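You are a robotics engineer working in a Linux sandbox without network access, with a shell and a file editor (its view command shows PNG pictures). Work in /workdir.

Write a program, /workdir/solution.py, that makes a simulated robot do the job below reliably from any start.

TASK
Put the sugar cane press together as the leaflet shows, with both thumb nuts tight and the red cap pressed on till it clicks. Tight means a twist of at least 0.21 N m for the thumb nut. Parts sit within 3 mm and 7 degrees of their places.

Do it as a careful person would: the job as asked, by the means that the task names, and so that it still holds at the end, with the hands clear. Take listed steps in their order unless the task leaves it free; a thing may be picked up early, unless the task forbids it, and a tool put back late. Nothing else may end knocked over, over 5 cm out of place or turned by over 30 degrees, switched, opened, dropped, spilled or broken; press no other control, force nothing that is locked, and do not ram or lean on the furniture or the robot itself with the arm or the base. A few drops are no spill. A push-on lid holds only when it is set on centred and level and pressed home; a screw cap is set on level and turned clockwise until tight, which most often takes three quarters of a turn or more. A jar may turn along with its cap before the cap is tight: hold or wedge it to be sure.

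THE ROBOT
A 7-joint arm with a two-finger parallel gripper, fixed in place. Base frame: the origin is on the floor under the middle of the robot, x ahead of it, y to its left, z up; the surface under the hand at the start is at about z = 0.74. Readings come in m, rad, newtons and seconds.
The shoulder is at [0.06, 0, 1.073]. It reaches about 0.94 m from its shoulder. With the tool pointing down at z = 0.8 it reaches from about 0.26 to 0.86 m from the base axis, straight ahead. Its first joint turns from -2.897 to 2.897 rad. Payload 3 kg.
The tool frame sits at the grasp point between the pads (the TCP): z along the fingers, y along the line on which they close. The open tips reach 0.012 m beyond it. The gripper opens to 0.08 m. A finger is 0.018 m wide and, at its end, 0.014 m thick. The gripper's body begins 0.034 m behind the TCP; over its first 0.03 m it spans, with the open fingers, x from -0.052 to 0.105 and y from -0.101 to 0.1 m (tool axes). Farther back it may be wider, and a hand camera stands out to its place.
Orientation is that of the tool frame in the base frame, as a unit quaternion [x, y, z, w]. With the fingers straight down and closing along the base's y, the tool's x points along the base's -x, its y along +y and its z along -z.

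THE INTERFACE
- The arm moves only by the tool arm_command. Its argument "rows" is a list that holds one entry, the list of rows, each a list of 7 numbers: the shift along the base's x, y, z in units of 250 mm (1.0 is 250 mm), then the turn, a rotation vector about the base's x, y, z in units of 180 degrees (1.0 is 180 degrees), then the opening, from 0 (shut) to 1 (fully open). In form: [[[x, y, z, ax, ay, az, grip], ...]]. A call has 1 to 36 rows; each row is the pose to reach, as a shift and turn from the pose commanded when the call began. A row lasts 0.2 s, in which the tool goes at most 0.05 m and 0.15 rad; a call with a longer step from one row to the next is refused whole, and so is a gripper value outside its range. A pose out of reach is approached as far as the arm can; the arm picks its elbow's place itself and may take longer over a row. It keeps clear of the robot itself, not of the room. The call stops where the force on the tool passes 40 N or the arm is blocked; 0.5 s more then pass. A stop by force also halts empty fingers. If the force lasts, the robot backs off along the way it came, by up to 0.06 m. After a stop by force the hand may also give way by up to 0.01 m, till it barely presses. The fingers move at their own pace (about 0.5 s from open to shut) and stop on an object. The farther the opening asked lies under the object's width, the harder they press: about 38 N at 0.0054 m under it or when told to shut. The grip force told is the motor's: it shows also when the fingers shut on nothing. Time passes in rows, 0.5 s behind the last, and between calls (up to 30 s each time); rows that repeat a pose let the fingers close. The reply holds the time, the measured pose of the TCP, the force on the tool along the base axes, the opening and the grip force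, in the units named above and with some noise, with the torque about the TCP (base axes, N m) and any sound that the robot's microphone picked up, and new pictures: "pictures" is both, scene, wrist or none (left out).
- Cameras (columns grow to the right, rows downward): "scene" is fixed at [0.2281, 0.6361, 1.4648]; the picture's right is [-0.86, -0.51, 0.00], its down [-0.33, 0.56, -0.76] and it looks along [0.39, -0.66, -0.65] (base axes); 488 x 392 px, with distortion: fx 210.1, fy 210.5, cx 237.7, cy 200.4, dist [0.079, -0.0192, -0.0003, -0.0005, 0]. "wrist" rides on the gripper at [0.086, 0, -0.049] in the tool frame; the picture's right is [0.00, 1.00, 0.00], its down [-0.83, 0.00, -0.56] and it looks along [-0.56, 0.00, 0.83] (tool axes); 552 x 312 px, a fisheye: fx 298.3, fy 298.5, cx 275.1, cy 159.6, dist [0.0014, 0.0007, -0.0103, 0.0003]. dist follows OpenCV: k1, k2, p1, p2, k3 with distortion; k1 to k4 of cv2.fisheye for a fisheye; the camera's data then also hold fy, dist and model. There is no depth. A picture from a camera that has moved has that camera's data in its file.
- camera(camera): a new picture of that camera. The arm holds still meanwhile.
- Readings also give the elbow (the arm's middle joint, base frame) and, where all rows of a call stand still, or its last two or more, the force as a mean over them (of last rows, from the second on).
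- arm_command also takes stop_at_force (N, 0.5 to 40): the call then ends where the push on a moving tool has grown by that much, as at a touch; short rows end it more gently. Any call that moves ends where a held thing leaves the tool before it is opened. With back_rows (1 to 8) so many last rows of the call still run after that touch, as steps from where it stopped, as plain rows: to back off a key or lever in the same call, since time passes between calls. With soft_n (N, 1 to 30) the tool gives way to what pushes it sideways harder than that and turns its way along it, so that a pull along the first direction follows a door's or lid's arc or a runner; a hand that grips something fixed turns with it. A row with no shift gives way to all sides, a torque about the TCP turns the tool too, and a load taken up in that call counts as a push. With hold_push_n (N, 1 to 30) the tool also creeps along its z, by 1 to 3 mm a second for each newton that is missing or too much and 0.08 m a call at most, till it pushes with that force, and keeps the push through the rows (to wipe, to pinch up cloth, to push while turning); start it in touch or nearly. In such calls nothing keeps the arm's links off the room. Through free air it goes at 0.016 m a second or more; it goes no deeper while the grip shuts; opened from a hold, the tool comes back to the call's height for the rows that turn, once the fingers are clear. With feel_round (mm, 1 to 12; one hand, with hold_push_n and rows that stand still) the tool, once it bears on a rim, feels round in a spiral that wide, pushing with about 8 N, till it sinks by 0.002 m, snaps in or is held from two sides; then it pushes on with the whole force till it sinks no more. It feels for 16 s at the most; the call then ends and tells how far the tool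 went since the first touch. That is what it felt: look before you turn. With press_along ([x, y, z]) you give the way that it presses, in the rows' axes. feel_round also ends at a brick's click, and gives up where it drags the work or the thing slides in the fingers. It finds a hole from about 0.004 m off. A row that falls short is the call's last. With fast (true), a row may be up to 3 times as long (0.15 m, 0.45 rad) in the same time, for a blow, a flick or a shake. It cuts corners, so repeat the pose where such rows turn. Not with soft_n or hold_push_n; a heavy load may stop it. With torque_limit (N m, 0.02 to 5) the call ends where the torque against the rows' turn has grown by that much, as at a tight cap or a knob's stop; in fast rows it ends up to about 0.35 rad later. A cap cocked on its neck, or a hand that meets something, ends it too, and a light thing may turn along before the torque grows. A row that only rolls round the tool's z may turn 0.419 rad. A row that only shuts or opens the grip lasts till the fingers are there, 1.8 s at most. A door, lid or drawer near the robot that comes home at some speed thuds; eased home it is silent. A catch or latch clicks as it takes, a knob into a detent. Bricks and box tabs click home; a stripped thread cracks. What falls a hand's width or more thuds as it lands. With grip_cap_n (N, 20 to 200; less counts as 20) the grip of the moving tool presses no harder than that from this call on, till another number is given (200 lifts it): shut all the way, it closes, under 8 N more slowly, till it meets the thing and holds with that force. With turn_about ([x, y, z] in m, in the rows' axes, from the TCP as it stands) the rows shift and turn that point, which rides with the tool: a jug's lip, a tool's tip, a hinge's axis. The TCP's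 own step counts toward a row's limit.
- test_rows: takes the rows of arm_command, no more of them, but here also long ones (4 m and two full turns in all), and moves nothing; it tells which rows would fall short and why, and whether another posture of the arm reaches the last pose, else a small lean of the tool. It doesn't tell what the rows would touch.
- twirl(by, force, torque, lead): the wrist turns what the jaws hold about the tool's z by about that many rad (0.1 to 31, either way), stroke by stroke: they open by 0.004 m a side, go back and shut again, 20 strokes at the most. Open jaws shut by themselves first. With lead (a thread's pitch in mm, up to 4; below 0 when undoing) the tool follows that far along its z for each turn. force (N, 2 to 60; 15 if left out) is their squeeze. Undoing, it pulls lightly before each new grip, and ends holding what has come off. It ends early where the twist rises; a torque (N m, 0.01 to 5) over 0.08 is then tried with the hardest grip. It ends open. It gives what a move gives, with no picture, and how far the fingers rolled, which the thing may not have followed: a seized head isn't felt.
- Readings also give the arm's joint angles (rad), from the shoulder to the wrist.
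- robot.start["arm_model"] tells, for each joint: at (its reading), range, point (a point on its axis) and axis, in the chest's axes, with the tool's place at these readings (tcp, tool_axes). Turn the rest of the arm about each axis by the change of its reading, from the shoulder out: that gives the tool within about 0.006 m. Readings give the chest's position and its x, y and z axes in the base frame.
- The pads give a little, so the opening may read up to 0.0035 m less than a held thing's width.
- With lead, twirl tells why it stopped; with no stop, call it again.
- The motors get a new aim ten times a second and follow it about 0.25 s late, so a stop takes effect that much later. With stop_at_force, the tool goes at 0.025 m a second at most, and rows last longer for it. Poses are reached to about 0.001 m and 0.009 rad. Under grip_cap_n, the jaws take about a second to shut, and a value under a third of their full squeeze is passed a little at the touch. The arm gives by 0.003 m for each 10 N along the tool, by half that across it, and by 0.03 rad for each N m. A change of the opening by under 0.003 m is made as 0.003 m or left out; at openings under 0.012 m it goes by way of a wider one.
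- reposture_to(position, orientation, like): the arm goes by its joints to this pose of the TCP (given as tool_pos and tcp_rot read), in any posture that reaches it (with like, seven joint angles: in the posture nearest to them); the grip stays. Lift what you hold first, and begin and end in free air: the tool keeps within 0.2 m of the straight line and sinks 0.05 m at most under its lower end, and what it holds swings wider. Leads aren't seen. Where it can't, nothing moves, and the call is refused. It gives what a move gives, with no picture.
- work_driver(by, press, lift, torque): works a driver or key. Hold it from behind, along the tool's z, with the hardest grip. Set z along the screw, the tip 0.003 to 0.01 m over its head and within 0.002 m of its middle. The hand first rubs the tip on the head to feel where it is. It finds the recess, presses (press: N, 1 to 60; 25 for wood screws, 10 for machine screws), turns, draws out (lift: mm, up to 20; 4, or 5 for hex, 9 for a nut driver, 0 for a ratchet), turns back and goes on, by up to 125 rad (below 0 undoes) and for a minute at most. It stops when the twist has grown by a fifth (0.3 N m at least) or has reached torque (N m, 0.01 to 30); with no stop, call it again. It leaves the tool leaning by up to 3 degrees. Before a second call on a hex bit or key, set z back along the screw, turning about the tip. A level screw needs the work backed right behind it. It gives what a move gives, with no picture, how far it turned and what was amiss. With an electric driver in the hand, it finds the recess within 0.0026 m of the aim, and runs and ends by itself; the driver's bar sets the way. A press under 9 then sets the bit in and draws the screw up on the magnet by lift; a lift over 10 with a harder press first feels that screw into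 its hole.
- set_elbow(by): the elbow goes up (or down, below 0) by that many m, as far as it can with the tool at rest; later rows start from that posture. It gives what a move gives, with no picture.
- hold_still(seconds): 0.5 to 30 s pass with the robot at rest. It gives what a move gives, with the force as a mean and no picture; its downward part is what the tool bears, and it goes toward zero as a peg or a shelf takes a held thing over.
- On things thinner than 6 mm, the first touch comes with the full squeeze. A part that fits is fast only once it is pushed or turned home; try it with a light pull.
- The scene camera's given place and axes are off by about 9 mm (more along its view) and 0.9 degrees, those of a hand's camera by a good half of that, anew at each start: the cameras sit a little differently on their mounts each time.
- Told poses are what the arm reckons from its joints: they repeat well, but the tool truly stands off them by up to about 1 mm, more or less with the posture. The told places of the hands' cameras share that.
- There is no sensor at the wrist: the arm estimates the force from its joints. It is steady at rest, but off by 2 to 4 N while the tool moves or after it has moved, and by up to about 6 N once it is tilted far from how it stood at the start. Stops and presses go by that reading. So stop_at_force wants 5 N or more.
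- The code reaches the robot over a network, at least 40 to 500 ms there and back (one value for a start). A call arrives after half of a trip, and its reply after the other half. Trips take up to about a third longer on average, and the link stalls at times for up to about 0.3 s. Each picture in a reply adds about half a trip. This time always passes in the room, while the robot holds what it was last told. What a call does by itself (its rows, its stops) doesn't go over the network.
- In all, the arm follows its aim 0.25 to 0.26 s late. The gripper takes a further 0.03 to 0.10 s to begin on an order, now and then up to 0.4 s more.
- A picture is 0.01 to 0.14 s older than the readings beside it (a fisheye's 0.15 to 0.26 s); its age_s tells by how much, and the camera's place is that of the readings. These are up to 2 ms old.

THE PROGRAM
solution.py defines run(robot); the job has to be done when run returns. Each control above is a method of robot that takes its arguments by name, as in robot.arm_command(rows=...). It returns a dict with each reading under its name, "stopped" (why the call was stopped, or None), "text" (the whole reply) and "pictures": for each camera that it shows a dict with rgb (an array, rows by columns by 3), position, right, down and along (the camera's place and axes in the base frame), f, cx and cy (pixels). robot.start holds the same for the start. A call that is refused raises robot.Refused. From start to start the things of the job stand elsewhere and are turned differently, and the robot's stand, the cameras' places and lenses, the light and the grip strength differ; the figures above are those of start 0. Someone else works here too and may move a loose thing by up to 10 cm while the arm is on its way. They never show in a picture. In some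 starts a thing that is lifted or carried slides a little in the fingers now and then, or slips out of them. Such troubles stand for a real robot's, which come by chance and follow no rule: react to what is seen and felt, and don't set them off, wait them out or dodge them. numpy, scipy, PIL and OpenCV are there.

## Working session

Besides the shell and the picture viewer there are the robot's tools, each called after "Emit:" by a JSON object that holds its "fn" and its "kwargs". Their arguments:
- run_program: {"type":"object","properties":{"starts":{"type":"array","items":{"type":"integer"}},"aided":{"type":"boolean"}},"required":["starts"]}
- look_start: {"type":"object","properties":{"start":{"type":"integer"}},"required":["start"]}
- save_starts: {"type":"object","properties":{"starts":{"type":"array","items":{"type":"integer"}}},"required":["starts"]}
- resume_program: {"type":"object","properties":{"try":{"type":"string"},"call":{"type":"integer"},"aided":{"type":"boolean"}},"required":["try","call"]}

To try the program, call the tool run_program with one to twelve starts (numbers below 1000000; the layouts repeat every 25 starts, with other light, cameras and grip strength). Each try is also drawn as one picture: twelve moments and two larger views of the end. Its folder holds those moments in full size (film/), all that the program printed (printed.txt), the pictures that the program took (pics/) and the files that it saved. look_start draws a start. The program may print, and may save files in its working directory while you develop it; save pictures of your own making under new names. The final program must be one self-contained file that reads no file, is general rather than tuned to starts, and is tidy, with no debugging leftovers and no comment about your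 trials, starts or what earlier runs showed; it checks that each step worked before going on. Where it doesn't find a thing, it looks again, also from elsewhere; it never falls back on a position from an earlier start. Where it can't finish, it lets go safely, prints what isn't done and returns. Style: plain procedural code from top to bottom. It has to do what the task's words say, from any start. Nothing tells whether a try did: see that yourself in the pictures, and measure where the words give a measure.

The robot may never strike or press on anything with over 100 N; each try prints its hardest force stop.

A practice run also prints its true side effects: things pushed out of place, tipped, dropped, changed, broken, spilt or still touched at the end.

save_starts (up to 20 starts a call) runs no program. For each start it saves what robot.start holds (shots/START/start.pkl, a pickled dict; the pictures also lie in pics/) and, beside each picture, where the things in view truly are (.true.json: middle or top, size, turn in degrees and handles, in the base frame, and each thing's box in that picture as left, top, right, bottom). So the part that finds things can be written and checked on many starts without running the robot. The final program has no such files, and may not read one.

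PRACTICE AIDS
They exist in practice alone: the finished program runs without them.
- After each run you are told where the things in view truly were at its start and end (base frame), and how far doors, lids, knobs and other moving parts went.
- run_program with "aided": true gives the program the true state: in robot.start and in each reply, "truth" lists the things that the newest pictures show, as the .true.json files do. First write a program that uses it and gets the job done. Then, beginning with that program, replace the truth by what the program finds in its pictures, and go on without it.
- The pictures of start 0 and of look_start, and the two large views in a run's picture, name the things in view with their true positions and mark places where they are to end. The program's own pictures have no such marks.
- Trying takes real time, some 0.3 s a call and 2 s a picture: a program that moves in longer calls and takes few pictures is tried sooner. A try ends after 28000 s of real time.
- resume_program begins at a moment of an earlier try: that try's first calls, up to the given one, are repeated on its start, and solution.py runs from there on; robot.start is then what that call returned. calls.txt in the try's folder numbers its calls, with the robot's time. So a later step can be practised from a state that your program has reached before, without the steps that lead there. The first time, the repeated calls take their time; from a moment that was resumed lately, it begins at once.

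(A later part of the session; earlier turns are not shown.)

```bash
cd /workdir; cat src/a_head.py src/b_shapes.py
```

```text
"""Assembles the sugar cane press as its leaflet shows.

The hand camera is calibrated on the press base, the bench is surveyed, and each part is
then looked at closely, picked up, measured in the hand and set in its place by touch.
Lengths are in metres unless a table says millimetres; a pose is a 4 x 4 matrix.
"""
from itertools import islice, product

import cv2
import numpy as np
from scipy.optimize import least_squares
from scipy.spatial.transform import Rotation

MM = 0.001
DEG = np.pi / 180
TABLE = 0.74
UP = np.array([0.0, 0.0, 1.0])

state = {}


# ---------------------------------------------------------------- poses

def pose_of(x=0.0, y=0.0, z=0.0, yaw=0.0):
    c, s = np.cos(yaw), np.sin(yaw)
    return np.array([[c, -s, 0, x], [s, c, 0, y], [0, 0, 1, z], [0, 0, 0, 1.0]])


def turned(vector):
    pose = np.eye(4)
    pose[:3, :3] = Rotation.from_rotvec(vector).as_matrix()
    return pose


def shifted(pose, by):
    return pose_of(*by) @ pose


def inverse(pose):
    return np.linalg.inv(pose)


def carry(pose, points):
    return np.asarray(points) @ pose[:3, :3].T + pose[:3, 3]


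def yaw_of(pose):
    return np.arctan2(pose[1, 0], pose[0, 0])


def azimuth(point):
    return np.arctan2(point[1], point[0])


def wrap(angle, period=2 * np.pi):
    return (angle + period / 2) % period - period / 2


def gap(a, b):
    """Level distance between two poses."""
    return np.linalg.norm(a[:2, 3] - b[:2, 3])


def turn_between(a, b):
    return Rotation.from_matrix(b[:3, :3] @ a[:3, :3].T).as_rotvec()


# ---------------------------------------------------------------- shapes (millimetres)
# A solid is (x, y, half x, half y, bottom, top); a half y of 0 makes it round.
# An edge is an array of points with their directions. Each part stands on its origin.

def ring(radius, z, x=0.0):
    a = np.linspace(0, 2 * np.pi, int(np.clip(radius * 4, 20, 60)), endpoint=False)
    return np.c_[x + radius * np.cos(a), radius * np.sin(a), z + 0 * a, -np.sin(a), np.cos(a), 0 * a]


def line(a, b, step=3.0):
    a, b = np.array(a, float), np.array(b, float)
    length = np.linalg.norm(b - a)
    count = max(2, int(length / step))
    along = (np.arange(count)[:, None] + 1) / (count + 1)
    return np.c_[a + (b - a) * along, np.tile((b - a) / length, (count, 1))]


def frame(half_x, half_y, z, step=3.0):
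    corners = [(half_x, half_y, z), (-half_x, half_y, z), (-half_x, -half_y, z), (half_x, -half_y, z)]
    return np.vstack([line(corners[i - 1], corners[i], step) for i in range(4)])


def posts(half_x, half_y, bottom, top, step=2.0):
    return np.vstack([line((i * half_x, j * half_y, bottom), (i * half_x, j * half_y, top), step)
                      for i in (-1, 1) for j in (-1, 1)])


def teeth(z):
    flanks = [line((20.5, side * 2.7, z), (27.3, side * 1.5, z), 1.3) for side in (-1, 1)]
    flanks = np.vstack(flanks + [line((27.5, -1.2, z), (27.5, 1.2, z))])
    turns = [pose_of(yaw=30 * k * DEG) for k in range(12)]
    return np.vstack([np.c_[carry(t, flanks[:, :3]), carry(t, flanks[:, 3:])] for t in turns])


def skin_of(solids):
    """Points all over the solids' sides and tops."""
    points = []
    for x, y, half_x, half_y, bottom, top in solids:
        step = 6 if half_x < 150 else 15
        rim = frame(half_x, half_y, 0, step)[:, :3] if half_y else ring(half_x, 0)[:, :3]
        points += [rim + (x, y, z) for z in np.linspace(top, bottom, int((top - bottom) / step) + 2)]
        points += [rim * scale + (x, y, top) for scale in (0.3, 0.65)]
    return np.vstack(points)


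def shape(solids, edges=(), outlined=()):
    """Outlined lists the round solids whose sides give edges to fit."""
    solids = np.array([solid for solid in solids if solid[5] > solid[4]], float)
    x, y, half_x, half_y, bottom, top = solids.T
    half_y = np.where(half_y > 0, half_y, half_x)
    boxes = np.c_[x - half_x, y - half_y, bottom, x + half_x, y + half_y, top] * MM
    middle = np.average(boxes[:, :3] + boxes[:, 3:], axis=0, weights=half_x * half_y * (top - bottom)) / 2
    return {"solids": solids * MM, "outlined": solids[list(outlined)] * MM, "skin": skin_of(solids) * MM,
            "edges": np.vstack([np.zeros((0, 6)), *edges]) * [MM, MM, MM, 1, 1, 1],
            "boxes": boxes, "middle": middle}


def square_spindle(top):
    return [posts(4, 4, 95, top - 1), frame(4, 4, top, 0.8)]


def roller_shape(square_top, top):
    solids = [(0, 0, 5.5, 0, 0, 17), (0, 0, 22.2, 0, 17, 77), (0, 0, 6, 0, 77, 94),
              (0, 0, 4, 4, 94, square_top), (0, 0, 3.6, 0, square_top, top)]
    edges = [ring(22.2, z) for z in (17, 23, 71, 77)] + [ring(21.1, 77), ring(6, 94), ring(5.5, 0)]
    return shape(solids, edges + square_spindle(square_top), (0, 1, 4) if top > square_top else (0, 1))


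SOCKET_X, STUD_X = 24, 80
RIM = 26
SHAPES = {
    "base": shape(
        [(0, 0, 104.4, 59.4, 0, 14), (0, 57.2, 104.4, 2.2, 0, RIM), (0, -57.2, 104.4, 2.2, 0, RIM), (0, -74, 16, 14, 0, RIM)]
        + [solid for side in (-1, 1) for solid in (
            (side * 102.2, 0, 2.2, 59.4, 0, RIM), (side * SOCKET_X, 0, 16, 0, 0, RIM),
            (side * STUD_X, 0, 11, 0, 0, 30), (side * STUD_X, 0, 4, 0, 0, 134))],
        [edge[(np.abs(edge[:, 0]) > 19) | (edge[:, 1] > 0)]
         for edge in (frame(104.4, 59.4, RIM, 4), frame(100.1, 55.1, RIM, 4))]
        + [ring(radius, z, side * x) for side in (-1, 1)
           for radius, z, x in ((16.1, RIM, SOCKET_X), (9.3, RIM, SOCKET_X), (11.1, 30, STUD_X))]),
    "bush": shape([(0, 0, 9, 0, 0, 9), (0, 0, 14, 0, 9, 21)],
                  [ring(14, 21), ring(14, 9), ring(7.3, 21), ring(8.5, 0), ring(5.8, 0)], [1]),
    "short roller": roller_shape(116, 116),
    "drive roller": roller_shape(130, 142),
    "sleeve": shape([(0, 0, 11, 0, 0, 72)], [ring(radius, z) for radius in (11, 5.5) for z in (0, 72)], [0]),
    "plate": shape([(0, 0, 97, 20, 0, 12)],
                   [frame(97, 20, 12), frame(97, 20, 0)]
                   + [ring(radius, 12, side * x) for side in (-1, 1)
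                      for radius, x in ((6.4, SOCKET_X), (4.8, STUD_X))]),
    "nut": shape([(0, 0, 9, 0, 0, 5), (0, 0, 14.3, 0, 5, 15)],
                 [ring(14, 15), ring(4.1, 15), ring(14.3, 5), ring(9, 0), ring(4.1, 0)], [1]),
    "gear": shape([(0, 0, 27, 0, 0, 12), (0, 0, 12, 0, 12, 24)],
                  [teeth(12), teeth(0), ring(12, 24), frame(4.4, 4.4, 24, 0.8), frame(4.4, 4.4, 0, 0.8)], [1]),
    "crank": shape([(0, 0, 12, 0, 0, 14), (45, 0, 45, 8, 0, 7), (84, 0, 8, 0, 7, 25), (84, 0, 10.5, 0, 25, 61)],
                   [ring(12, 14), ring(12, 0), frame(4.4, 4.4, 14, 0.8), ring(8, 7, 84)]
                   + [line((13, y, z), (78, y, z)) for y in (-8, 8) for z in (0, 7)], [0]),
    "cap": shape([(0, 0, 10.8, 0, 0, 16)], [ring(10.8, 0), ring(10.3, 16.2), ring(4, 0)], [0]),
    "holder": shape([(0, 0, 75, 40, 0, 26)],
                    [frame(75, 40, 26), frame(75, 40, 0)] + [ring(6, 26, x) for x in (-40, 40)]),
    "leaflet": shape([(0, 6.5 * k, 212, 89 - 6.5 * k, 19 * k - 17, 19 * k + 2) for k in range(14)],
                     [line((-212, -89, 3), (212, -89, 3), 6)]
                     + [line((x, -89, 3), (x, 86, 264), 6) for x in (-212, 212)]),
}
SQUARES = {kind: shape(SHAPES[kind]["solids"] / MM, edges) for kind, edges in (
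    ("short roller", square_spindle(116)), ("drive roller", square_spindle(130)), ("gear", [frame(4.4, 4.4, 24, 0.5)]))}
FINGER = shape([(0, 7, 9.5, 7, -8, 12), (0, 13, 11, 13, -42, -8)])


def blocked(solids, points, eye, shrink):
    """Which of the points the solids hide from the eye, all in the solids' frame."""
    way = eye - points + 1e-12
    hidden = np.zeros(len(points), bool)
    for x, y, half_x, half_y, bottom, top in solids:
        offset = points - (x, y, (bottom + top) / 2)
        half = np.array([half_x, half_y or half_x, (top - bottom) / 2]) - shrink
        a, b = (-half - offset) / way, (half - offset) / way
        enter, leave = np.minimum(a, b).max(1), np.maximum(a, b).min(1)
        if not half_y:
            square = (way[:, :2] ** 2).sum(1)
            middle = -(way[:, :2] * offset[:, :2]).sum(1) / square
            spread = middle ** 2 - ((offset[:, :2] ** 2).sum(1) - half[0] ** 2) / square
            root = np.sqrt(np.maximum(spread, 0))
            enter, leave = np.maximum(enter, middle - root), np.minimum(leave, middle + root)
        hidden |= (leave > np.maximum(enter, 0)) & (enter < 1) & (half[2] > 0)
    return hidden


def edges_seen(form, pose, eye, others):
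    """The shape's edges, in its own frame, that the eye sees past it and the other things."""
    local = carry(inverse(pose), eye)
    edges = [form["edges"]]
    for x, y, radius, _, bottom, top in form["outlined"]:
        to_eye = local[:2] - (x, y)
        spread = np.arccos(min(1.0, radius / np.linalg.norm(to_eye)))
        for angle in azimuth(to_eye) + np.array([-spread, spread]):
            foot = (x + radius * np.cos(angle), y + radius * np.sin(angle))
            edges.append(line((*foot, bottom), (*foot, top), 2 * MM))
    edges = np.vstack(edges)
    edges = edges[~blocked(form["solids"], edges[:, :3], local, 0.35 * MM)]
    for other, where in others:
        back = inverse(where)
        edges = edges[~blocked(other["solids"], carry(back @ pose, edges[:, :3]), carry(back, eye), -0.7 * MM)]
    return edges



def points_of(thing):
    return carry(thing["pose"], SHAPES[thing["kind"]]["skin"])


def middle_of(thing):
    return carry(thing["pose"], SHAPES[thing["kind"]]["middle"])


def upright(thing):
    return thing["pose"][2, 2] > 0.98


def lean_of(pose):
    """How many degrees a thing in this pose is tipped over."""
    return np.arccos(np.clip(pose[2, 2], -1, 1)) / DEG


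def tipped(thing):
    return abs(thing["pose"][2, 2]) < 0.98


def end_for_end(thing):
    middle = SHAPES[thing["kind"]]["middle"]
    return thing["pose"] @ pose_of(*middle) @ turned((0, np.pi, 0)) @ pose_of(*-middle)


def resting(kind, tilt, place):
    """The pose of a thing that rests at the place, tipped over by that many degrees."""
    if not tilt:
        return place
    pose = turned((0, tilt * DEG, 0)) @ pose_of(*-SHAPES[kind]["middle"])
    return place @ shifted(pose, -UP * carry(pose, SHAPES[kind]["skin"])[:, 2].min())


def inside(thing, points, shrink):
    """Which of the points lie that deep in the thing."""
    local, found = carry(inverse(thing["pose"]), points), np.zeros(len(points), bool)
    for x, y, half_x, half_y, bottom, top in SHAPES[thing["kind"]]["solids"]:
        off = np.abs(local - (x, y, (bottom + top) / 2))
        side = np.minimum(half_x - off[:, 0], half_y - off[:, 1]) if half_y else half_x - np.hypot(*off[:, :2].T)
        found |= np.minimum(side, (top - bottom) / 2 - off[:, 2]) > shrink
    return found
```

```bash
cd /workdir; cat src/c_views.py
```

```text
# ---------------------------------------------------------------- pictures

def camera_told(picture):
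    camera = np.eye(4)
    camera[:3] = np.array([picture[key] for key in ("right", "down", "along", "position")]).T
    camera[:3, :3] = Rotation.from_matrix(camera[:3, :3]).as_matrix()
    return camera


def mounted(view, mount):
    """The view with its camera placed by the tool's pose, which is told more finely than the camera's."""
    camera = view["tool"] @ state["camera"] @ pose_of(*mount[:3]) @ turned(mount[3:])
    return {**view, "camera": camera, "back": inverse(camera)}


def view_from(picture, tool, width):
    fingers = [(FINGER, tool @ pose_of(yaw=turn) @ pose_of(y=width / 2)) for turn in (0, np.pi)]
    return mounted({"tool": tool, "fingers": fingers, "lens": np.array(picture["dist"]),
                    "focal": np.array([picture["f"], picture["fy"]]),
                    "centre": np.array([picture["cx"], picture["cy"]]),
                    "rgb": cv2.GaussianBlur(picture["rgb"].astype(np.float32), (0, 0), 0.7)}, state["mount"])


def project(view, points):
    local = carry(view["back"], points)
    radius = np.hypot(local[..., 0], local[..., 1]) + 1e-12
    angle = np.minimum(np.arctan2(radius, local[..., 2]), 1.3)
    bent = angle * np.polyval([*view["lens"][3::-1], 1], angle ** 2)
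    return local[..., :2] * (bent / radius)[..., None] * view["focal"] + view["centre"]


def unproject(view, pixel, z):
    """The point at height z that shows at the pixel."""
    flat = (np.asarray(pixel) - view["centre"]) / view["focal"]
    bent = angle = np.linalg.norm(flat) + 1e-12
    for _ in range(5):
        angle = bent / np.polyval([*view["lens"][3::-1], 1], angle ** 2)
    camera = view["camera"]
    ray = camera[:3, :3] @ np.r_[flat / bent * np.sin(angle), np.cos(angle)]
    return camera[:3, 3] + ray * (z - camera[2, 3]) / min(ray[2], -1e-3)


def distance_to(view, point):
    return np.linalg.norm(point - view["camera"][:3, 3])


def within(view, pixels, margin=3):
    size = np.array(view["rgb"].shape[1::-1])
    return ((pixels > margin) & (pixels < size - 1 - margin)).all(-1)


def sample(image, pixels, method=cv2.INTER_LINEAR):
    return cv2.remap(image, pixels.astype(np.float32), None, method, borderMode=cv2.BORDER_REPLICATE)


def match_edges(view, form, pose, reach, others=()):
    """Finds the picture's edge near each seen edge point, up to reach pixels across it."""
    edges = edges_seen(form, pose, view["camera"][:3, 3], [*view["fingers"], *others])
    pixels = project(view, carry(pose, edges[:, :3]))
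    along = project(view, carry(pose, edges[:, :3] + 1e-4 * edges[:, 3:])) - pixels
    along /= np.linalg.norm(along, axis=1)[:, None] + 1e-12
    shown = within(view, pixels)
    points, pixels, along = edges[shown, :3], pixels[shown], along[shown]
    across = along[:, ::-1] * (1, -1)
    if not len(points):
        return points, pixels, across, np.zeros(0)
    steps = np.arange(-reach - 1, reach + 1.01, 0.5)
    path = pixels[:, None] + steps[:, None] * across[:, None]
    profile = sum(sample(view["rgb"], path + k * along[:, None], cv2.INTER_CUBIC) for k in (-1, 0, 1)) / 3
    slope = np.linalg.norm(profile[:, 2:] - profile[:, :-2], axis=2)
    left, middle, right, steps = slope[:, :-2], slope[:, 1:-1], slope[:, 2:], steps[2:-2]
    peaks = np.sqrt(middle) * (middle >= left) * (middle >= right) * np.exp(-0.5 * (steps / reach) ** 2)
    best = np.arange(len(points)), peaks.argmax(1)
    left, middle, right = left[best], middle[best], right[best]
    offset = steps[best[1]] + 0.25 * (left - right) / np.minimum(left - 2 * middle + right, -1e-6)
    contrast = middle * 170 / (np.minimum(profile.mean((1, 2)), 130) + 40)
    weight = np.clip((contrast - 3) / 9, 0, 1) * (peaks[best] > 0)
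    return points, pixels + np.clip(offset, -reach, reach)[:, None] * across, across, weight


def misses(view, match, pose):
    points, pixels, across, _ = match
    return ((project(view, carry(pose, points)) - pixels) * across).sum(1)


def edge_errors(views, matches, pose, reach):
    """The edges' misses in pixels, damped so that stray edges count little."""
    miss = np.concatenate([misses(view, match, pose) for view, match in zip(views, matches)]) / (0.3 * reach)
    weight = np.concatenate([match[3] for match in matches])
    return 0.3 * reach * np.sign(miss) * np.sqrt(weight * np.log1p(miss ** 2))


def votes(form, pose, views, others):
    """For each seen edge point of the shape, how clearly the pictures show an edge in its place (0 to 1)."""
    matches = [match_edges(view, form, pose, 1.5, others) for view in views]
    return np.concatenate([match[3] * (np.abs(misses(view, match, pose)) < 0.8) for view, match in zip(views, matches)])


def agreement(form, pose, views, others):
    """The share of the shape's edges that the pictures show in their places."""
    agree = votes(form, pose, views, others)
    return agree.sum() / (len(agree) + 10)


def fit(form, pose, views, slack, reaches=(4, 2.5, 1.5, 1.5), others=(), pivot=np.eye(4)):
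    """Refines a pose on the pictures' edges; returns it with its agreement.

    Slack tells how far the pose may be off along and about the axes of the pivot, which is
    given in the shape's frame; 0 holds an axis fixed.
    """
    slack = np.array(slack, float)
    free = np.flatnonzero(slack)

    def moved(values):
        step = np.zeros(6)
        step[free] = values * slack[free]
        return pose @ pivot @ pose_of(*step[:3]) @ turned(step[3:]) @ inverse(pivot)

    values = np.zeros(len(free))
    for reach in reaches:
        matches = [match_edges(view, form, moved(values), reach, others) for view in views]
        values = least_squares(lambda x: np.r_[edge_errors(views, matches, moved(x), reach), x], values, max_nfev=4).x
    return moved(values), agreement(form, moved(values), views, others)


ON_TABLE = (10 * MM, 10 * MM, 0, 0, 0, 0.2)


# ---------------------------------------------------------------- the base and the camera's mount

def red_rings(view):
    """Pixels of the red patches that are about as large as the base's red socket."""
    red, green, blue = np.moveaxis(view["rgb"] + 4, -1, 0)
    mask = ((red / green > 1.5) & (red / green > 1.3 * green / blue)).astype(np.uint8)
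    outlines, _ = cv2.findContours(mask, cv2.RETR_EXTERNAL, cv2.CHAIN_APPROX_NONE)
    found = []
    for outline in outlines:
        moments = cv2.moments(cv2.convexHull(outline))
        if moments["m00"] > 30:
            pixel = np.array([moments["m10"], moments["m01"]]) / moments["m00"]
            distance = distance_to(view, unproject(view, pixel, TABLE + RIM * MM))
            width = np.sqrt(moments["m00"] * 4 / np.pi) * distance / view["focal"][0]
            if 24 * MM < width < 42 * MM and within(view, pixel, 18 * MM * view["focal"][0] / distance):
                found.append(pixel)
    return found


def spot_base(view):
    """The base's rough pose from one picture: a red socket in a green tray. Returns score, pose, pixel."""
    red, green, blue = np.moveaxis(view["rgb"] + 4, -1, 0)
    painted = ((green > 1.05 * red) & (green > 1.03 * blue)).astype(np.float32)
    inner, outer = [frame(105 + d, 60 + d, RIM - 5, 8)[:, :3] * MM for d in (-10, 14)]
    best = (0.0, None, None)
    for pixel in red_rings(view):
        socket = unproject(view, pixel, TABLE + (RIM - 2) * MM)
        for yaw in np.arange(0, 360, 3) * DEG:
            pose = pose_of(socket[0], socket[1], TABLE, yaw) @ pose_of(-SOCKET_X * MM)
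            tray, bench = [project(view, carry(pose, points)) for points in (inner, outer)]
            score = (sample(painted, tray[None])[0] * within(view, tray)).mean() - sample(painted, bench[None]).mean()
            if score > best[0]:
                best = (score, pose, pixel)
    return best


def calibrate(views):
    """Finds how the hand camera sits on its mount, and the base's pose; None without enough sightings."""
    sightings = [(view, *spot_base(view)) for view in views]
    sightings = [s for s in sightings if s[1] > 0.55]
    sightings = [s for s in sightings if gap(s[2], sightings[-1][2]) < 0.04]
    if len(sightings) < 4:
        return None
    views, newest = [s[0] for s in sightings], sightings[-1][2]
    usual = np.array([8 * MM] * 3 + [0.012] * 3)

    def socket_errors(x):
        socket = (x[6], x[7], TABLE + (RIM - 2) * MM)
        return np.concatenate([project(mounted(s[0], x[:6]), socket) - s[3] for s in sightings] + [x[:6] / usual])

    def base_errors(x):
        trial = [mounted(view, x[:6]) for view in views]
        return np.r_[edge_errors(trial, matches, pose_of(x[6], x[7], TABLE, x[8]), reach), x[:6] / usual]

    x = np.r_[np.zeros(6), carry(newest, (SOCKET_X * MM, 0, 0))[:2]]
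    x = least_squares(socket_errors, x, x_scale=0.01, loss="soft_l1").x
    yaw = yaw_of(newest) + np.median([wrap(yaw_of(s[2]) - yaw_of(newest)) for s in sightings])
    base = pose_of(x[6], x[7], TABLE, yaw) @ pose_of(-SOCKET_X * MM)
    base, _ = fit(SHAPES["base"], base, [mounted(view, x[:6]) for view in views], ON_TABLE, (5, 3, 2))
    x = np.r_[x[:6], base[:2, 3], yaw_of(base)]
    for reach in (3, 3, 3, 2, 2, 2, 1.5, 1.5):
        matches = [match_edges(mounted(view, x[:6]), SHAPES["base"], base, reach) for view in views]
        x = least_squares(base_errors, x, x_scale=0.01, max_nfev=10).x
        base = pose_of(x[6], x[7], TABLE, x[8])
    state["mount"] = x[:6]
    return base
```

```bash
cd /workdir; cat src/d_find.py
```

```text
# ---------------------------------------------------------------- finding things by colour
# Colours are logarithms relative to the bench's wood: red over green, green over blue, brightness.

COLOURS = {
    "wood": ((-0.09, 0.09), (-0.13, 0.15), (-9, 9)),
    "green": ((-0.9, -0.38), (-0.27, 0.05), (-9, 0.3)),
    "red": ((0.45, 9), (-9, 0.1), (-9, 9)),
    "brass": ((-0.17, 0.12), (0.22, 9), (-9, 9)),
    "brown": ((0.1, 0.5), (-0.02, 9), (-9, 9)),
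    "pink": ((-0.04, 9), (-9, -0.11), (-9, 9)),
    "grey": ((-0.38, -0.08), (-9, -0.15), (-1.0, 9)),
    "black": ((-0.36, 0.2), (-9, 0.15), (-9, -0.7)),
    "dark": ((-9, 9), (-9, 9), (-9, -0.6)),
    "steel": ((-0.38, -0.08), (-9, -0.15), (-9, 9)),
}
CELL = 2.5 * MM


def disc(inner, outer, x=0.0):
    grid = np.mgrid[-outer:outer + 0.1, -outer:outer + 0.1].reshape(2, -1).T
    radius = np.linalg.norm(grid, axis=1)
    return grid[(radius >= inner) & (radius <= outer)] + (x, 0)


def patch(half_x, half_y, x=0.0, y=0.0):
    return np.mgrid[-half_x:half_x + 0.1:1.5, -half_y:half_y + 0.1:1.5].reshape(2, -1).T + (x, y)


def border(half_x, half_y, x=0.0):
    return np.vstack([frame(half_x + d, half_y + d, 0, 1.5)[:, :2] for d in (0, 2, 4, 6)]) + (x, 0)


def roller_looks(band):
    standing = [("rusty", z, disc(0, 18), disc(28, 36), 1.5) for z in (24, 47, 70)]
    lying = [("rusty", 24, patch(20, 17), np.vstack([patch(20, 3, 0, y) for y in (-32, 32)]))]
    lying += [(band, 36, patch(2, 14, x), patch(2, 14, 0.65 * x), 3) for x in (-27, 27)]
    leaning = [("rusty", 28, disc(0, 24), disc(38, 46), 1.2)]
    return [([STANDING], (1, 1), standing), ([LYING], (180, 7.5), lying), ([20, 30, 40, 50, 60, 70, 80, 90, 105], (1, 1), leaning)]


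STANDING, LYING, OVERTURNED = 0, 90, 180
# How each kind may look: the tilts that it may rest at, the turns to try (span and step in degrees), and its marks.
# A mark: colour, height, where it shows, where it does not, and a gain for faint marks.
LOOKS = {
    "base": [([STANDING], (360, 3), [("green", 24, border(95, 50), border(112, 67), 1.3),
                                     ("green", 20, patch(12, 8, 0, -76), patch(12, 8, 0, 76), 1.5)])],
    "leaflet": [([STANDING], (360, 3), [("grey", 3, patch(205, 12, 0, -74), patch(205, 8, 0, -102))]
                 + [("wood", 0, patch(12, 12, x, -84), None, 1.3) for x in (-232, 232)])],
    "holder": [([STANDING], (180, 3), [("wood", 26, np.vstack([disc(10, 30, x) for x in (-40, 40)]), None)]
                + [("dark", 26, disc(0, 4, x), disc(10, 14, x), 1.5) for x in (-40, 40)])],
    "drive roller": roller_looks("red"),
    "short roller": roller_looks("steel"),
    "plate": [([STANDING], (180, 5), [("green", 10, patch(94, 17), border(103, 26))])],
    "crank": [([STANDING], (360, 6), [("green", 8, np.vstack([disc(5, 11), patch(26, 6, 38)]), border(50, 18, 34), 1.3),
                                      ("brown", 40, disc(0, 7, 85), disc(18, 24, 85), 1.3)])],
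    "gear": [([STANDING], (1, 1), [("steel", 12, disc(7, 21), disc(32, 40)), ("steel", 12, disc(17, 21), None)])],
    "sleeve": [([STANDING], (1, 1), [("grey", 72, disc(6, 10), disc(14, 19), 1.3)]),
               ([LYING, 72, 108], (180, 10), [("grey", 15, patch(32, 6), patch(32, 4, 0, y)) for y in (-21, 21)]
                + [("grey", 15, patch(32, 6), patch(4, 6, x)) for x in (-48, 48)])],
    "bush": [([STANDING, 61, LYING], (1, 1), [("brass", 17, disc(6, 12), disc(19, 27))])],
    "nut": [([STANDING, 43, LYING], (1, 1), [("black", 12, disc(0, 12), disc(20, 27))])],
    "cap": [([STANDING, LYING], (1, 1), [("red", 11, disc(0, 9), disc(16, 22))])],
}


def learn_wood(views, base):
    around = carry(base, frame(135, 100, 0)[:, :3] * MM)
    colours = [sample(view["rgb"], project(view, around)[None])[0] for view in views]
    state["wood"] = np.median(np.vstack(colours), axis=0)


def colour_maps(view):
    """How much each pixel is of each colour; 'clear' is 0 where the fingers show."""
    if "colours" not in view:
        red, green, blue = np.moveaxis(np.log((view["rgb"] + 4) / (state["wood"] + 4)), -1, 0)
        clear = np.zeros(red.shape, np.float32)
        clear[2:-2, 2:-2] = 1
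        corners = np.vstack([frame(13, 16, z, 8)[:, :3] + (0, y, 0) for z, y in ((14, 13), (-20, 15))]) * MM
        for _, finger in view["fingers"]:
            cv2.fillConvexPoly(clear, cv2.convexHull(project(view, carry(finger, corners)).astype(np.int32)), 0)
        view["colours"] = {"clear": clear}
        for name, limits in COLOURS.items():
            depth = np.min([np.minimum(value - low, high - value)
                            for value, (low, high) in zip((red - green, green - blue, green), limits)], axis=0)
            view["colours"][name] = (np.clip(0.5 + depth / 0.08, 0, 1) * clear).astype(np.float32)
        view["colours"]["rusty"] = np.minimum(sum(view["colours"][name] for name in ("brown", "red", "pink")), 1)
    return view["colours"]


def slice_at(area, z, colour):
    """A colour on the level z millimetres over the bench, as a mean over the area's pictures."""
    if (z, colour) not in area["slices"]:
        coarse = cv2.resize(area["grid"], None, fx=0.2, fy=0.2)
        points = np.dstack([coarse, np.full(coarse.shape[:2], TABLE + z * MM)])
        total = seen = 0
        for view in area["views"]:
            pixels = cv2.resize(project(view, points).astype(np.float32), area["grid"].shape[1::-1])
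            total = total + sample(colour_maps(view)[colour], pixels)
            seen = seen + sample(colour_maps(view)["clear"], pixels)
        area["slices"][z, colour] = total / np.maximum(seen, 0.5)
    return area["slices"][z, colour]


def area_of(views, centre, half):
    steps = CELL * np.arange(-5 * (half // (5 * CELL)), 5 * (half // (5 * CELL)))
    area = {"views": views, "slices": {}, "grid": np.dstack(np.meshgrid(centre[0] + steps, centre[1] + steps))}
    wood = cv2.findNonZero(cv2.erode((slice_at(area, 0, "wood") > 0.6).astype(np.uint8), np.ones((7, 7))))
    area["on bench"] = np.zeros(area["grid"].shape[:2], np.float32)
    if wood is not None:
        cv2.fillConvexPoly(area["on bench"], cv2.convexHull(wood), 1)
    return area


def stencil(shows, lacks, yaw):
    groups = [(shows, 1.0)] + ([] if lacks is None else [(lacks, -1.0)])
    reach = int(max(np.linalg.norm(points, axis=1).max() for points, _ in groups) * MM / CELL) + 2
    kernel = np.zeros((2 * reach + 1, 2 * reach + 1), np.float32)
    for points, sign in groups:
        cells = np.rint(points @ pose_of(yaw=yaw)[:2, :2].T * MM / CELL).astype(int) + reach
        np.add.at(kernel, (cells[:, 1], cells[:, 0]), sign / len(points))
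    return kernel


def candidates(area, turns, marks):
    """The places in the area that show the marks, best first, as (score, pose)."""
    best = np.full(area["grid"].shape[:2], -1.0, np.float32)
    turn = np.zeros_like(best)
    for yaw in np.arange(0, *turns) * DEG:
        scores = np.minimum([cv2.filter2D(slice_at(area, z, colour), -1, stencil(shows, lacks, yaw)) * (gain[0] if gain else 1)
                             for colour, z, shows, lacks, *gain in marks], 1)
        score = np.sqrt(np.maximum(scores.min(0), 0) * np.maximum(scores.mean(0), 0))
        turn[score > best] = yaw
        best = np.maximum(best, score)
    best *= area["on bench"] * (np.abs(np.linalg.norm(area["grid"], axis=2) - 0.72) < 0.43)
    while best.max() > 0.15:
        row, column = np.unravel_index(best.argmax(), best.shape)
        yield float(best[row, column]), pose_of(*area["grid"][row, column], TABLE, turn[row, column])
        cv2.circle(best, (int(column), int(row)), int(0.025 / CELL), -1, -1)


# ---------------------------------------------------------------- telling things by their edges

TURNED = ("bush", "sleeve", "nut", "cap")
LONG = ("short roller", "drive roller", "sleeve")
CLEAR, SURE, THERE = 0.58, 0.42, 0.27


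def neighbours(thing):
    return [other for other in state["things"]
            if other is not thing and other is not state["held"] and gap(other["pose"], thing["pose"]) < 0.35]


def forms_of(things):
    return [(SHAPES[thing["kind"]], thing["pose"]) for thing in things]


def views_of(point, views, count):
    """The nearest pictures that show the point."""
    shown = [view for view in views if within(view, project(view, point), 15)
             and sample(colour_maps(view)["clear"], project(view, point)[None, None])[0, 0] > 0.5]
    return sorted(shown, key=lambda view: distance_to(view, point))[:count]


def fit_resting(thing, views, reaches, others, turning=True):
    """Fits a thing's place and turn on its support, and the tilt of a long one that lies or leans."""
    kind, level = thing["kind"], points_of(thing)[:, 2].min()
    spin = 0.2 * (turning and (kind not in TURNED or tipped(thing)))
    tip = 0.1 * (turning and kind in LONG and 0.01 < abs(thing["pose"][2, 2]) < 0.98 and len(views) > 1)
    pivot = inverse(thing["pose"]) @ pose_of(*middle_of(thing), azimuth(thing["pose"][:2, 2]))
    thing["pose"], thing["agree"] = fit(SHAPES[kind], thing["pose"], views, (10 * MM, 10 * MM, 20 * MM * tip, 0, tip, spin),
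                                        reaches, forms_of(others), pivot)
    thing["pose"] = shifted(thing["pose"], UP * (level - points_of(thing)[:, 2].min()))
    return thing


def fit_best(thing, views, reaches, others):
    """The same, from each pose that is easily mistaken for the thing's: slid along its length or end for end."""
    kind, level = thing["kind"], points_of(thing)[:, 2].min()
    swaps = kind in ("bush", "nut", "cap", "gear") and not tipped(thing) or kind != "sleeve" and abs(thing["pose"][2, 2]) < 0.3
    slides = (0, -7 * MM, 7 * MM) if tipped(thing) or kind in ("plate", "crank") else (0,)
    spins = (0, 30 * DEG, 60 * DEG) if tipped(thing) and "roller" in kind else (0,)
    trials = []
    for end, slide, spin in product([thing["pose"], end_for_end(thing)][:1 + swaps], slides, spins):
        trial = {**thing, "pose": end @ (pose_of(z=slide, yaw=spin) if tipped(thing) else pose_of(x=slide))}
        trial["pose"] = shifted(trial["pose"], UP * (level - points_of(trial)[:, 2].min()))
        fit_resting(trial, views, reaches, others)
        evidence = (votes(SHAPES[kind], trial["pose"], views, forms_of(others)) - 0.3).sum()
        trials.append({**trial, "pose": trial["pose"] @ pose_of(yaw=-spin), "evidence": evidence * (1 + 0.15 * upright(trial))})
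    return max(trials, key=lambda trial: trial["evidence"])


def clashes(thing, others):
    points = points_of(thing)
    return any(inside(other, points, 1.5 * MM).mean() > 0.05 for other in others)


def levels_at(place, others):
    """The heights of the broad tops that a thing at the place may rest on."""
    tops = {other["pose"][2, 3] + solid[5] for other in others if other["kind"] in ("base", "holder", "plate")
            for solid in SHAPES[other["kind"]]["solids"] if min(solid[2:4]) > 0.015
            and (np.abs(carry(inverse(other["pose"]), place[:3, 3])[:2] - solid[:2]) < solid[2:4]).all()}
    return sorted(tops) or [TABLE]


def fallen_rollers(poses, views):
    """Of the poses, each a little shifted, the few in which a roller covers its colours best."""
    body = np.vstack([ring(21, z)[::4, :3] for z in (25, 47, 69)]) * MM
    shifts = np.array(list(product(range(-12, 13, 3), range(-12, 13, 3), [0]))) * MM
    spindle = np.outer([3, 10, 84, 92, 100, 108], UP) * MM
    trials = []
    for pose in poses:
        rust, steel = [np.mean([sample(colour_maps(view)[colour], project(view, carry(pose, points) + shifts[:, None]))
                                for view in views], axis=(0, 2)) for colour, points in (("rusty", body), ("steel", spindle))]
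        cover = rust * (0.75 + 0.25 * steel)
        trials.append((cover.max(), shifted(pose, shifts[cover.argmax()])))
    state["dbg"] = max(t[0] for t in trials)
    return [pose for cover, pose in sorted(trials, key=lambda trial: -trial[0])[:6] if cover > 0.55]


def recognise(kind, tilts, place, any_turn, views, others):
    """The thing of this kind, resting at about the place, that the pictures bear out best; or None."""
    found = []
    for group in ({STANDING} & set(tilts), {LYING} & set(tilts), set(tilts) - {STANDING, LYING}):
        poses = [resting(kind, tilt, pose_of(*place[:2, 3], level, yaw_of(place) + turn * DEG))
                 for level, tilt in product(levels_at(place, others), group)
                 for turn in (range(0, 360, 20) if any_turn and tilt else (0, 10, 20) if kind == "gear" else [0])]
        if "roller" in kind and any_turn and any(group):
            poses = fallen_rollers(poses, views)
        trials = [{"kind": kind, "pose": pose} for pose in poses]
        trials = [fit_resting(trial, views, (6, 4, 2.5), others) for trial in trials if not clashes(trial, others)]
        found += [fit_best(trial, views, (2.5, 1.5, 1.5), others) for trial in sorted(trials, key=lambda trial: -trial["agree"])[:2]]
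        if any(trial["agree"] > CLEAR for trial in found):
            break
    return max(found, key=lambda trial: trial["evidence"], default=None)


def redness(roller, views):
    """How much redder a roller's bands show than its body."""
    tints = [0.0]
    for view, (z, sign) in product(views, ((20, 1), (74, 1), (35, -1), (59, -1))):
        points = ring(22.2, z)[:, :3] * MM
        facing = ((carry(inverse(roller["pose"]), view["camera"][:3, 3]) - points) * points)[:, :2].sum(1) > 0
        pixels = project(view, carry(roller["pose"], points[facing]))
        if facing.any() and within(view, pixels).all():
            red, green, _ = sample(view["rgb"] + 4, pixels[None])[0].T
            tints.append(sign * (np.log(red / green).mean() - np.log(state["wood"][0] / state["wood"][1]) - 0.2))
    return np.mean(tints)


def sightings(area, kind, wanted):
    """What in the area may be things of the kind, each with a score for its colours and edges."""
    found = []
    for tilts, turns, marks in LOOKS[kind]:
        tries = 3 + 2 * wanted
        for score, place in islice(candidates(area, turns, marks), 4 * tries):
            if not tries or sum(thing["score"] > CLEAR for thing in found) >= wanted:
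                break
            views = views_of(place[:3, 3] + UP * marks[0][1] * MM, area["views"], 6 if kind == "leaflet" else 4)
            others = [] if kind == "base" else neighbours({"pose": place})
            thing = views and recognise(kind, tilts, place, turns[0] == 1, views, others)
            tries -= bool(thing)
            if thing and ("roller" not in kind or (redness(thing, views) > 0) == (kind == "drive roller")):
                found.append({**thing, "score": thing["agree"] * score ** 0.3})
    return sorted(found, key=lambda thing: -thing["score"])


def find_square(thing, views, others):
    """Turns a standing roller or gear so that its square agrees with the pictures."""
    trials = [fit(SQUARES[thing["kind"]], thing["pose"] @ pose_of(yaw=turn * DEG), views,
                  (0.5 * MM, 0.5 * MM, 0, 0, 0, 0.15), (2.5, 1.5, 1.2), forms_of(others)) for turn in range(-45, 45, 15)]
    pose = max(trials, key=lambda trial: trial[1])[0]
    thing["pose"] = thing["pose"] @ pose_of(yaw=wrap(yaw_of(pose) - yaw_of(thing["pose"]), np.pi / 2))
```

```bash
cd /workdir; cat src/e_motion.py src/f_survey.py
```

```text
# ---------------------------------------------------------------- the arm's reach and the room it needs

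class Trouble(Exception):
    """A step did not work out: why, and perhaps the place to look at."""


OPEN = 0.08
UPPER_ARM, LOWER_ARM = 0.3266, 0.3928
REACH, NEAREST = 0.717, 0.31
# Boxes as least and greatest x, y, z in millimetres: the hand in the tool's axes, the arm at its wrist.
HAND = np.array([(-21, -101, -64, 21, 101, -34), (-29, -101, -104, 29, 101, -64),
                 (-53, -16, -95, -20, 16, -34), (68, -15, -72, 105, 15, -34),
                 (45, -7, -95, 70, 7, -55), (20, -7, -115, 45, 7, -75), (-48, -66, -160, 48, 66, -104)]) * MM
WRIST = np.array([(-50, -82, -58, 135, 82, 55)]) * MM
FOREARM = np.array([(-300, -120, -56, 0, 120, 90)]) * MM


def hand_at(point, heading, lean=0.0):
    """Fingers down, leaning toward the heading, which is the way the hand camera looks."""
    return pose_of(*point, heading) @ turned((0, np.pi - lean, 0))


def heading_of(tool):
    return np.arctan2(-tool[0, 1], tool[1, 1])


def tilt_of(tool):
    """The tool's turn, in its own axes, away from pointing straight down."""
    return turn_between(np.eye(4), inverse(hand_at((0, 0, 0), heading_of(tool))) @ tool)


def roll_of(tool):
    """How far the last joint is from the middle of its range."""
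    return wrap(heading_of(tool) - azimuth(tool[:3, 3] - state["shoulder"]) - 45 * DEG)


def wrist_of(tool):
    """The wrist's frame: x toward the hand's axis, z back along it."""
    axis = tool[:3, 2]
    flange = tool[:3, 3] - 0.207 * axis
    outward = (flange - state["shoulder"]) * (1, 1, 0)
    outward -= axis * (outward @ axis)
    outward /= np.linalg.norm(outward)
    wrist = np.eye(4)
    wrist[:3] = np.c_[outward, np.cross(outward, axis), -axis, flange - 0.088 * outward]
    return wrist


def spare_reach(tool):
    return REACH - np.linalg.norm(wrist_of(tool)[:3, 3] - state["shoulder"])


def spare_roll(tool):
    """A bent arm adds to the last joint's range by swinging its elbow."""
    lean = np.arccos(np.clip(-tool[2, 2], -1, 1))
    return 173 * DEG + 2 * max(spare_reach(tool), 0) - 0.3 * lean - abs(roll_of(tool))


def within_reach(tool):
    """The pose, moved toward the robot or away from it as far as its reach asks."""
    radius = np.hypot(*tool[:2, 3])
    outward = tool[:3, 3] * (1, 1, 0) / radius
    tool = shifted(tool, outward * max(NEAREST - radius, 0))
    while spare_reach(tool) < 0 and np.hypot(*tool[:2, 3]) > NEAREST:
        tool = shifted(tool, -outward * 2 * MM)
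    return tool


def obstacles(*but):
    return np.vstack([np.zeros((0, 3))] + [points_of(thing) for thing in state["things"]
                                          if all(thing is not other for other in but)])


def box_gaps(boxes, pose, points):
    """The distances from the boxes, taken 3 mm wider, to the points within 50 mm and to the bench."""
    least, most = boxes[:, :3] - (3 * MM, 3 * MM, 0), boxes[:, 3:] + (3 * MM, 3 * MM, 0)
    local = carry(inverse(pose), points)
    local = local[((local > least.min(0) - 0.05) & (local < most.max(0) + 0.05)).all(1), None]
    outside = np.maximum(np.maximum(least - local, local - most), 0)
    return np.r_[np.linalg.norm(outside, axis=2).min(1), lowest(boxes, pose)]


def lowest(boxes, pose):
    """The height of the boxes' lowest corner over the bench."""
    return pose[2, 3] - TABLE + np.minimum(boxes[:, :3] * pose[2, :3], boxes[:, 3:] * pose[2, :3]).sum(1).min()


def finger_boxes(opening):
    boxes = FINGER["boxes"] + np.array([0, opening / 2, 0] * 2)
    return np.vstack([boxes, boxes[:, [0, 4, 2, 3, 1, 5]] * [1, -1, 1, 1, -1, 1]])


def forearm_of(tool, share):
    """The forearm's frame at the wrist, x along it, with the elbow raised by that share of what it can."""
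    wrist = wrist_of(tool)[:3, 3]
    way = wrist - state["shoulder"]
    span = np.linalg.norm(way)
    bend = np.arccos(min(1.0, (LOWER_ARM ** 2 + span ** 2 - UPPER_ARM ** 2) / (2 * LOWER_ARM * span)))
    return pose_of(*wrist, azimuth(way)) @ turned((0, share * bend - np.arcsin(way[2] / span), 0))


def body_gaps(tool, points):
    """The gaps round the hand's body, the wrist and the forearm."""
    return np.concatenate([box_gaps(boxes, pose, points) for boxes, pose in
                           ((HAND, tool), (WRIST, wrist_of(tool)), (FOREARM, forearm_of(tool, 0.6)))])


def load():
    """The boxes of the fingers and of what they hold, each with its place in the tool's frame."""
    held = state["held"]
    return [(finger_boxes(max(state["grip"], state["width"])), np.eye(4))] + (
        [(SHAPES[held["kind"]]["boxes"], held["in hand"])] if held else [])


def room_at(tool, points):
    return min(body_gaps(tool, points).min(), *(box_gaps(boxes, tool @ place, points).min() for boxes, place in load()))


def in_the_clear(tool):
    """The pose, raised and drawn in as far as the things round it ask."""
    points, tool = obstacles(state["held"]), within_reach(tool)
    while room_at(tool, points) < 0.015 and tool[2, 3] < 1.25:
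        tool = within_reach(shifted(tool, UP * 0.015))
    return tool


# ---------------------------------------------------------------- moving

def note(reply):
    tool = pose_of(*reply["tool_pos"])
    tool[:3, :3] = Rotation.from_quat(reply["tcp_rot"]).as_matrix()
    state.update(tool=tool, width=reply["gripper_width"], joints=np.array(reply["joint angles"]))
    state["clicked"] |= "snap" in str(reply.get("heard")) or "click" in str(reply.get("heard"))
    return reply


def send(poses, **options):
    now = state["tool"]
    rows = [[*(pose[:3, 3] - now[:3, 3]) / 0.25, *turn_between(now, pose) / np.pi, state["grip"] / OPEN]
            for pose in poses]
    return note(state["robot"].arm_command(rows=[np.array(rows).tolist()], **options))


def between(a, b, step=0.04, turn_step=0.125):
    """Poses on the straight way from a to b."""
    shift, turn = b[:3, 3] - a[:3, 3], turn_between(a, b)
    count = int(max(np.linalg.norm(shift) / step, np.linalg.norm(turn) / turn_step)) + 1
    poses = [turned(turn * k / count) @ a for k in range(1, count + 1)]
    for k, pose in enumerate(poses, 1):
        pose[:3, 3] = a[:3, 3] + shift * k / count
    return poses


def glide(path, step=0.04, **options):
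    """Goes through the poses; returns why it was stopped, or None."""
    rows = [row for a, b in zip([state["tool"], *path], path) for row in between(a, b, step)]
    for first in range(0, len(rows), 22):
        reply = send(rows[first:first + 22], **options)
        if reply["stopped"]:
            return reply["stopped"]
    return None


def move(*path, step=0.04, **options):
    """A move through free air."""
    stopped = glide(path, step, **options)
    if stopped or np.linalg.norm(state["tool"][:3, 3] - path[-1][:3, 3]) > 8 * MM:
        raise Trouble(f"a move fell short ({stopped})")


def rest(**options):
    return send([state["tool"]] * 2, **options)


def settle(goal):
    """Comes down to the pose as closely as the arm can; its joints stick in very small moves."""
    move(goal, goal, step=0.015)
    for _ in range(2):
        if np.linalg.norm(goal[:2, 3] - state["tool"][:2, 3]) < 0.55 * MM:
            break
        aim = shifted(goal, 0.3 * (state["tool"][:3, 3] - goal[:3, 3]))
        move(shifted(aim, UP * 2 * MM), aim, aim)


def set_grip(opening):
    state["grip"] = min(opening, OPEN)
    rest()


def look():
    reply = rest(pictures="wrist")
    if state["held"]:
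        state["held"]["pose"] = state["tool"] @ state["held"]["in hand"]
    return view_from(reply["pictures"]["wrist"], state["tool"], state["width"])


def sweep(a, b):
    """Poses from a to b that go round the robot and turn the hand through the side that it can."""
    def polar(tool):
        way = tool[:3, 3] - state["shoulder"]
        return np.array([np.hypot(*way[:2]), azimuth(way), way[2], roll_of(tool), *tilt_of(tool)])

    start, end = polar(a), polar(b)
    if abs(start[3]) > 140 * DEG:
        start[3] += 2 * np.pi * round((state["mid roll"] - state["joints"][6] - start[3]) / (2 * np.pi))
    if abs(end[3]) > 172 * DEG and abs(start[3]) > 90 * DEG:
        end[3] = start[3] + wrap(end[3] - start[3])
    stations = [start, end]
    if abs(end[3] - start[3]) > 20 * DEG or abs(end[0] - start[0]) > 0.1:
        stations[1:1] = [station * (1, 1, 1, 1, 0, 0, 0) for station in stations if np.linalg.norm(station[4:]) > 28 * DEG]
    poses = []
    for start, end in zip(stations, stations[1:]):
        change = end - start
        count = int(max(np.linalg.norm(change[:3] * (1, max(start[0], end[0]), 1)) / 0.038,
                        np.hypot(change[1] + change[3], np.linalg.norm(change[4:])) / 0.12)) + 1
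        for k in range(1, count + 1):
            radius, angle, z, roll, *tilt = start + change * k / count
            point = state["shoulder"] + (radius * np.cos(angle), radius * np.sin(angle), z)
            poses.append(hand_at(point, angle + roll + 45 * DEG) @ turned(tilt))
    return poses


def travel(goal):
    """Goes up, across and down to the goal, at the least height that clears everything."""
    start, points = state["tool"], obstacles(state["held"])
    over = 0.04 if state["held"] else 0.16

    def raised(tool, height):
        rise = height - min(lowest(boxes, tool @ place) for boxes, place in load())
        return [within_reach(pose) for pose in between(tool, shifted(tool, UP * rise))] if rise > 0 else []

    in_place = gap(start, goal) < 0.01 and np.linalg.norm(turn_between(start, goal)) < 8 * DEG
    for height in np.arange(over if gap(start, goal) > 0.12 else 0, 0.5, 0.02):
        up, down = [start, *raised(start, height)], [goal, *raised(goal, height)]
        across = [within_reach(pose) for pose in sweep(up[-1], down[-1])]
        if in_place or all(room_at(pose, points) > 0.013 for pose in [up[-1], *across]):
            break
    move(*up[1:], *up[1:][-1:], *across[:-1], *down[1:][-1:], *down[::-1])


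def look_at(point, heading, distance):
    """A picture with the point over its middle, or from as near to that as the arm can go."""
    tool = hand_at((0, 0, 0), heading)
    travel(in_the_clear(shifted(tool, point - carry(tool @ state["camera"], (0, -0.2 * distance, distance)))))
    return look()


# ---------------------------------------------------------------- the survey

COUNTS = {"leaflet": 1, "holder": 1, "drive roller": 1, "short roller": 1, "plate": 1, "crank": 1,
          "gear": 2, "sleeve": 2, "bush": 2, "nut": 2, "cap": 1}
IN_SEAT = (0.5 * MM, 0.5 * MM, 0.5 * MM, 0.005, 0.005, 0.03)


def look_from(angle, radius, z, lean):
    state["grip"] = 0 if state["held"] else OPEN
    move(*sweep(state["tool"], hand_at((radius * np.cos(angle), radius * np.sin(angle), z), angle, lean * DEG)))
    return look()


def look_over(middle, angles=(-44, -22, 0, 22, 44)):
    """Pictures of the near, the middle and the far bench, at angles round the given direction."""
    rings = [(0.48, 1.08, -26), (0.68, 1.08, -20), (0.68, 1.1, 5)]
    return [look_from(middle + angle * DEG, *ring) for k, angle in enumerate(angles) for ring in rings[::(-1) ** k]]


def look_round(base):
    """Four close pictures of the base, each with the hand turned another way."""
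    views = []
    for turn, z, back, side in ((180, 0.2, 0, 0), (90, 0.25, 0.03, 0.08), (0, 0.19, 0.02, -0.04), (-90, 0.21, 0.04, 0.05)):
        heading = azimuth(base[:2, 3]) + turn * DEG
        move(*sweep(state["tool"], hand_at(carry(pose_of(*base[:2, 3], TABLE, heading), (-back, side, z)), heading)))
        views.append(look())
    return views


def look_about(point, distance):
    """Three pictures of a place from different sides."""
    point = np.r_[point[:2], TABLE + 0.02]
    turns = (-45, 0, 45) if np.hypot(*point[:2]) > 0.78 else (-70, 30, 130)
    return [look_at(point, azimuth(point) + turn * DEG, distance) for turn in turns]


def first_survey():
    """Finds the base, calibrates the camera on it, and takes stock of the bench."""
    for lean, angle in product((-26, -12, -20), (0, -35, 35, 70, -70)):
        score, base, _ = spot_base(look_from(angle * DEG, 0.5, 1.1, lean))
        if score < 0.6:
            continue
        views = look_round(base)
        views += look_over(azimuth(base[:2, 3]))
        base = calibrate(views[::-1])
        if base is not None:
            break
    else:
        raise Trouble("the base is not in sight")
    views = [mounted(view, state["mount"]) for view in views]
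    learn_wood(views[:4], base)
    state["base"] = {"kind": "base", "pose": base, "seat": np.eye(4)}
    state["things"] = [state["base"]]
    area = area_of(views, base[:2, 3], 0.64)
    bare = (slice_at(area, 0, "wood") > 0.3).astype(np.uint8)
    state["bench"] = area["grid"][::8, ::8], cv2.distanceTransform(bare, cv2.DIST_L2, 3)[::8, ::8] * CELL
    look_again(take_stock(area))


def missing(kind):
    return COUNTS[kind] - sum(thing["kind"] == kind for thing in state["things"])


def forget(thing):
    state["things"] = [other for other in state["things"] if other is not thing]


def lost(thing, how):
    """The trouble with a part that has to be found anew."""
    if "seat" not in thing:
        forget(thing)
    return Trouble(f"the {thing['kind']} {how}", middle_of(thing))


def take_stock(area, sure=SURE):
    """Adds the missing things that the area shows; returns the doubtful sightings of those still missing."""
    doubts = []
    for kind in filter(missing, COUNTS):
        for thing in sightings(area, kind, missing(kind)):
            if missing(kind) and not clashes(thing, neighbours(thing)):
                (state["things"] if thing["score"] > sure else doubts).append(thing)
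    return [thing for thing in doubts if missing(thing["kind"])]


def in_place(thing, views, sure=THERE):
    """Whether the pictures show a fitted part in its seat, or too little of it to tell."""
    form, others = SHAPES[thing["kind"]], forms_of(neighbours(thing))
    seen = sum(len(match_edges(view, form, thing["pose"], 1.5, others)[0]) for view in views)
    return seen < 50 * len(views) or fit(form, thing["pose"], views, IN_SEAT, (2.5, 1.5), others)[1] > sure


def review(views, centre, half, sure=SURE):
    """Forgets what is no longer in its place in the pictures, and takes stock there."""
    area = area_of(views, centre, half)
    if len(views_of(middle_of(state["base"]), views, 4)) > 1 and not measure_base(views):
        find_base(area)
    for thing in state["things"][:0:-1]:
        shown = views_of(middle_of(thing), views, 4)
        if len(shown) < 2:
            continue
        if "seat" in thing:
            if not in_place(thing, shown):
                forget(thing)
        elif fit_resting({**thing}, shown, (3, 2, 1.5), neighbours(thing))["agree"] < THERE:
            forget(thing)
        elif thing["kind"] != "leaflet":
            fit_resting(thing, shown, (3, 2, 1.5), neighbours(thing))
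    return take_stock(area, sure)


def search(point):
    return review(look_about(point, 0.3), point, 0.22, 0.8 * SURE)


def look_again(doubts, angles=(-66, -50, -33, -11, 11, 33, 50, 66)):
    """While things are missing: closer looks at doubtful sightings, and the whole bench from new places."""
    for last_round in (False, True):
        doubts = sorted(doubts, key=lambda thing: -thing["score"])
        for k, thing in enumerate(doubts[:5]):
            if missing(thing["kind"]) and all(gap(thing["pose"], other["pose"]) > 0.08 for other in doubts[:k]):
                search(middle_of(thing))
        if last_round or not any(map(missing, COUNTS)):
            return
        base = state["base"]["pose"]
        doubts = review(look_over(azimuth(base[:2, 3]), angles), base[:2, 3], 0.75)


def place_base(pose):
    for thing in state["things"]:
        if "seat" in thing:
            thing["pose"] = pose @ thing["seat"]


def measure_base(views):
    """Follows small shifts of the base; tells whether the pictures show it there."""
    base = state["base"]
    others = forms_of(other for other in state["things"] if other is not base)
    pose, agree = fit(SHAPES["base"], base["pose"], views_of(middle_of(base), views, 4) or views,
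                      (0.7 * MM, 0.7 * MM, 0, 0, 0, 0.005), others=others)
    if agree > SURE:
        place_base(pose)
    return agree > THERE


def find_base(area):
    found = sightings(area, "base", 1)
    if found and found[0]["agree"] > THERE:
        place_base(found[0]["pose"])
```

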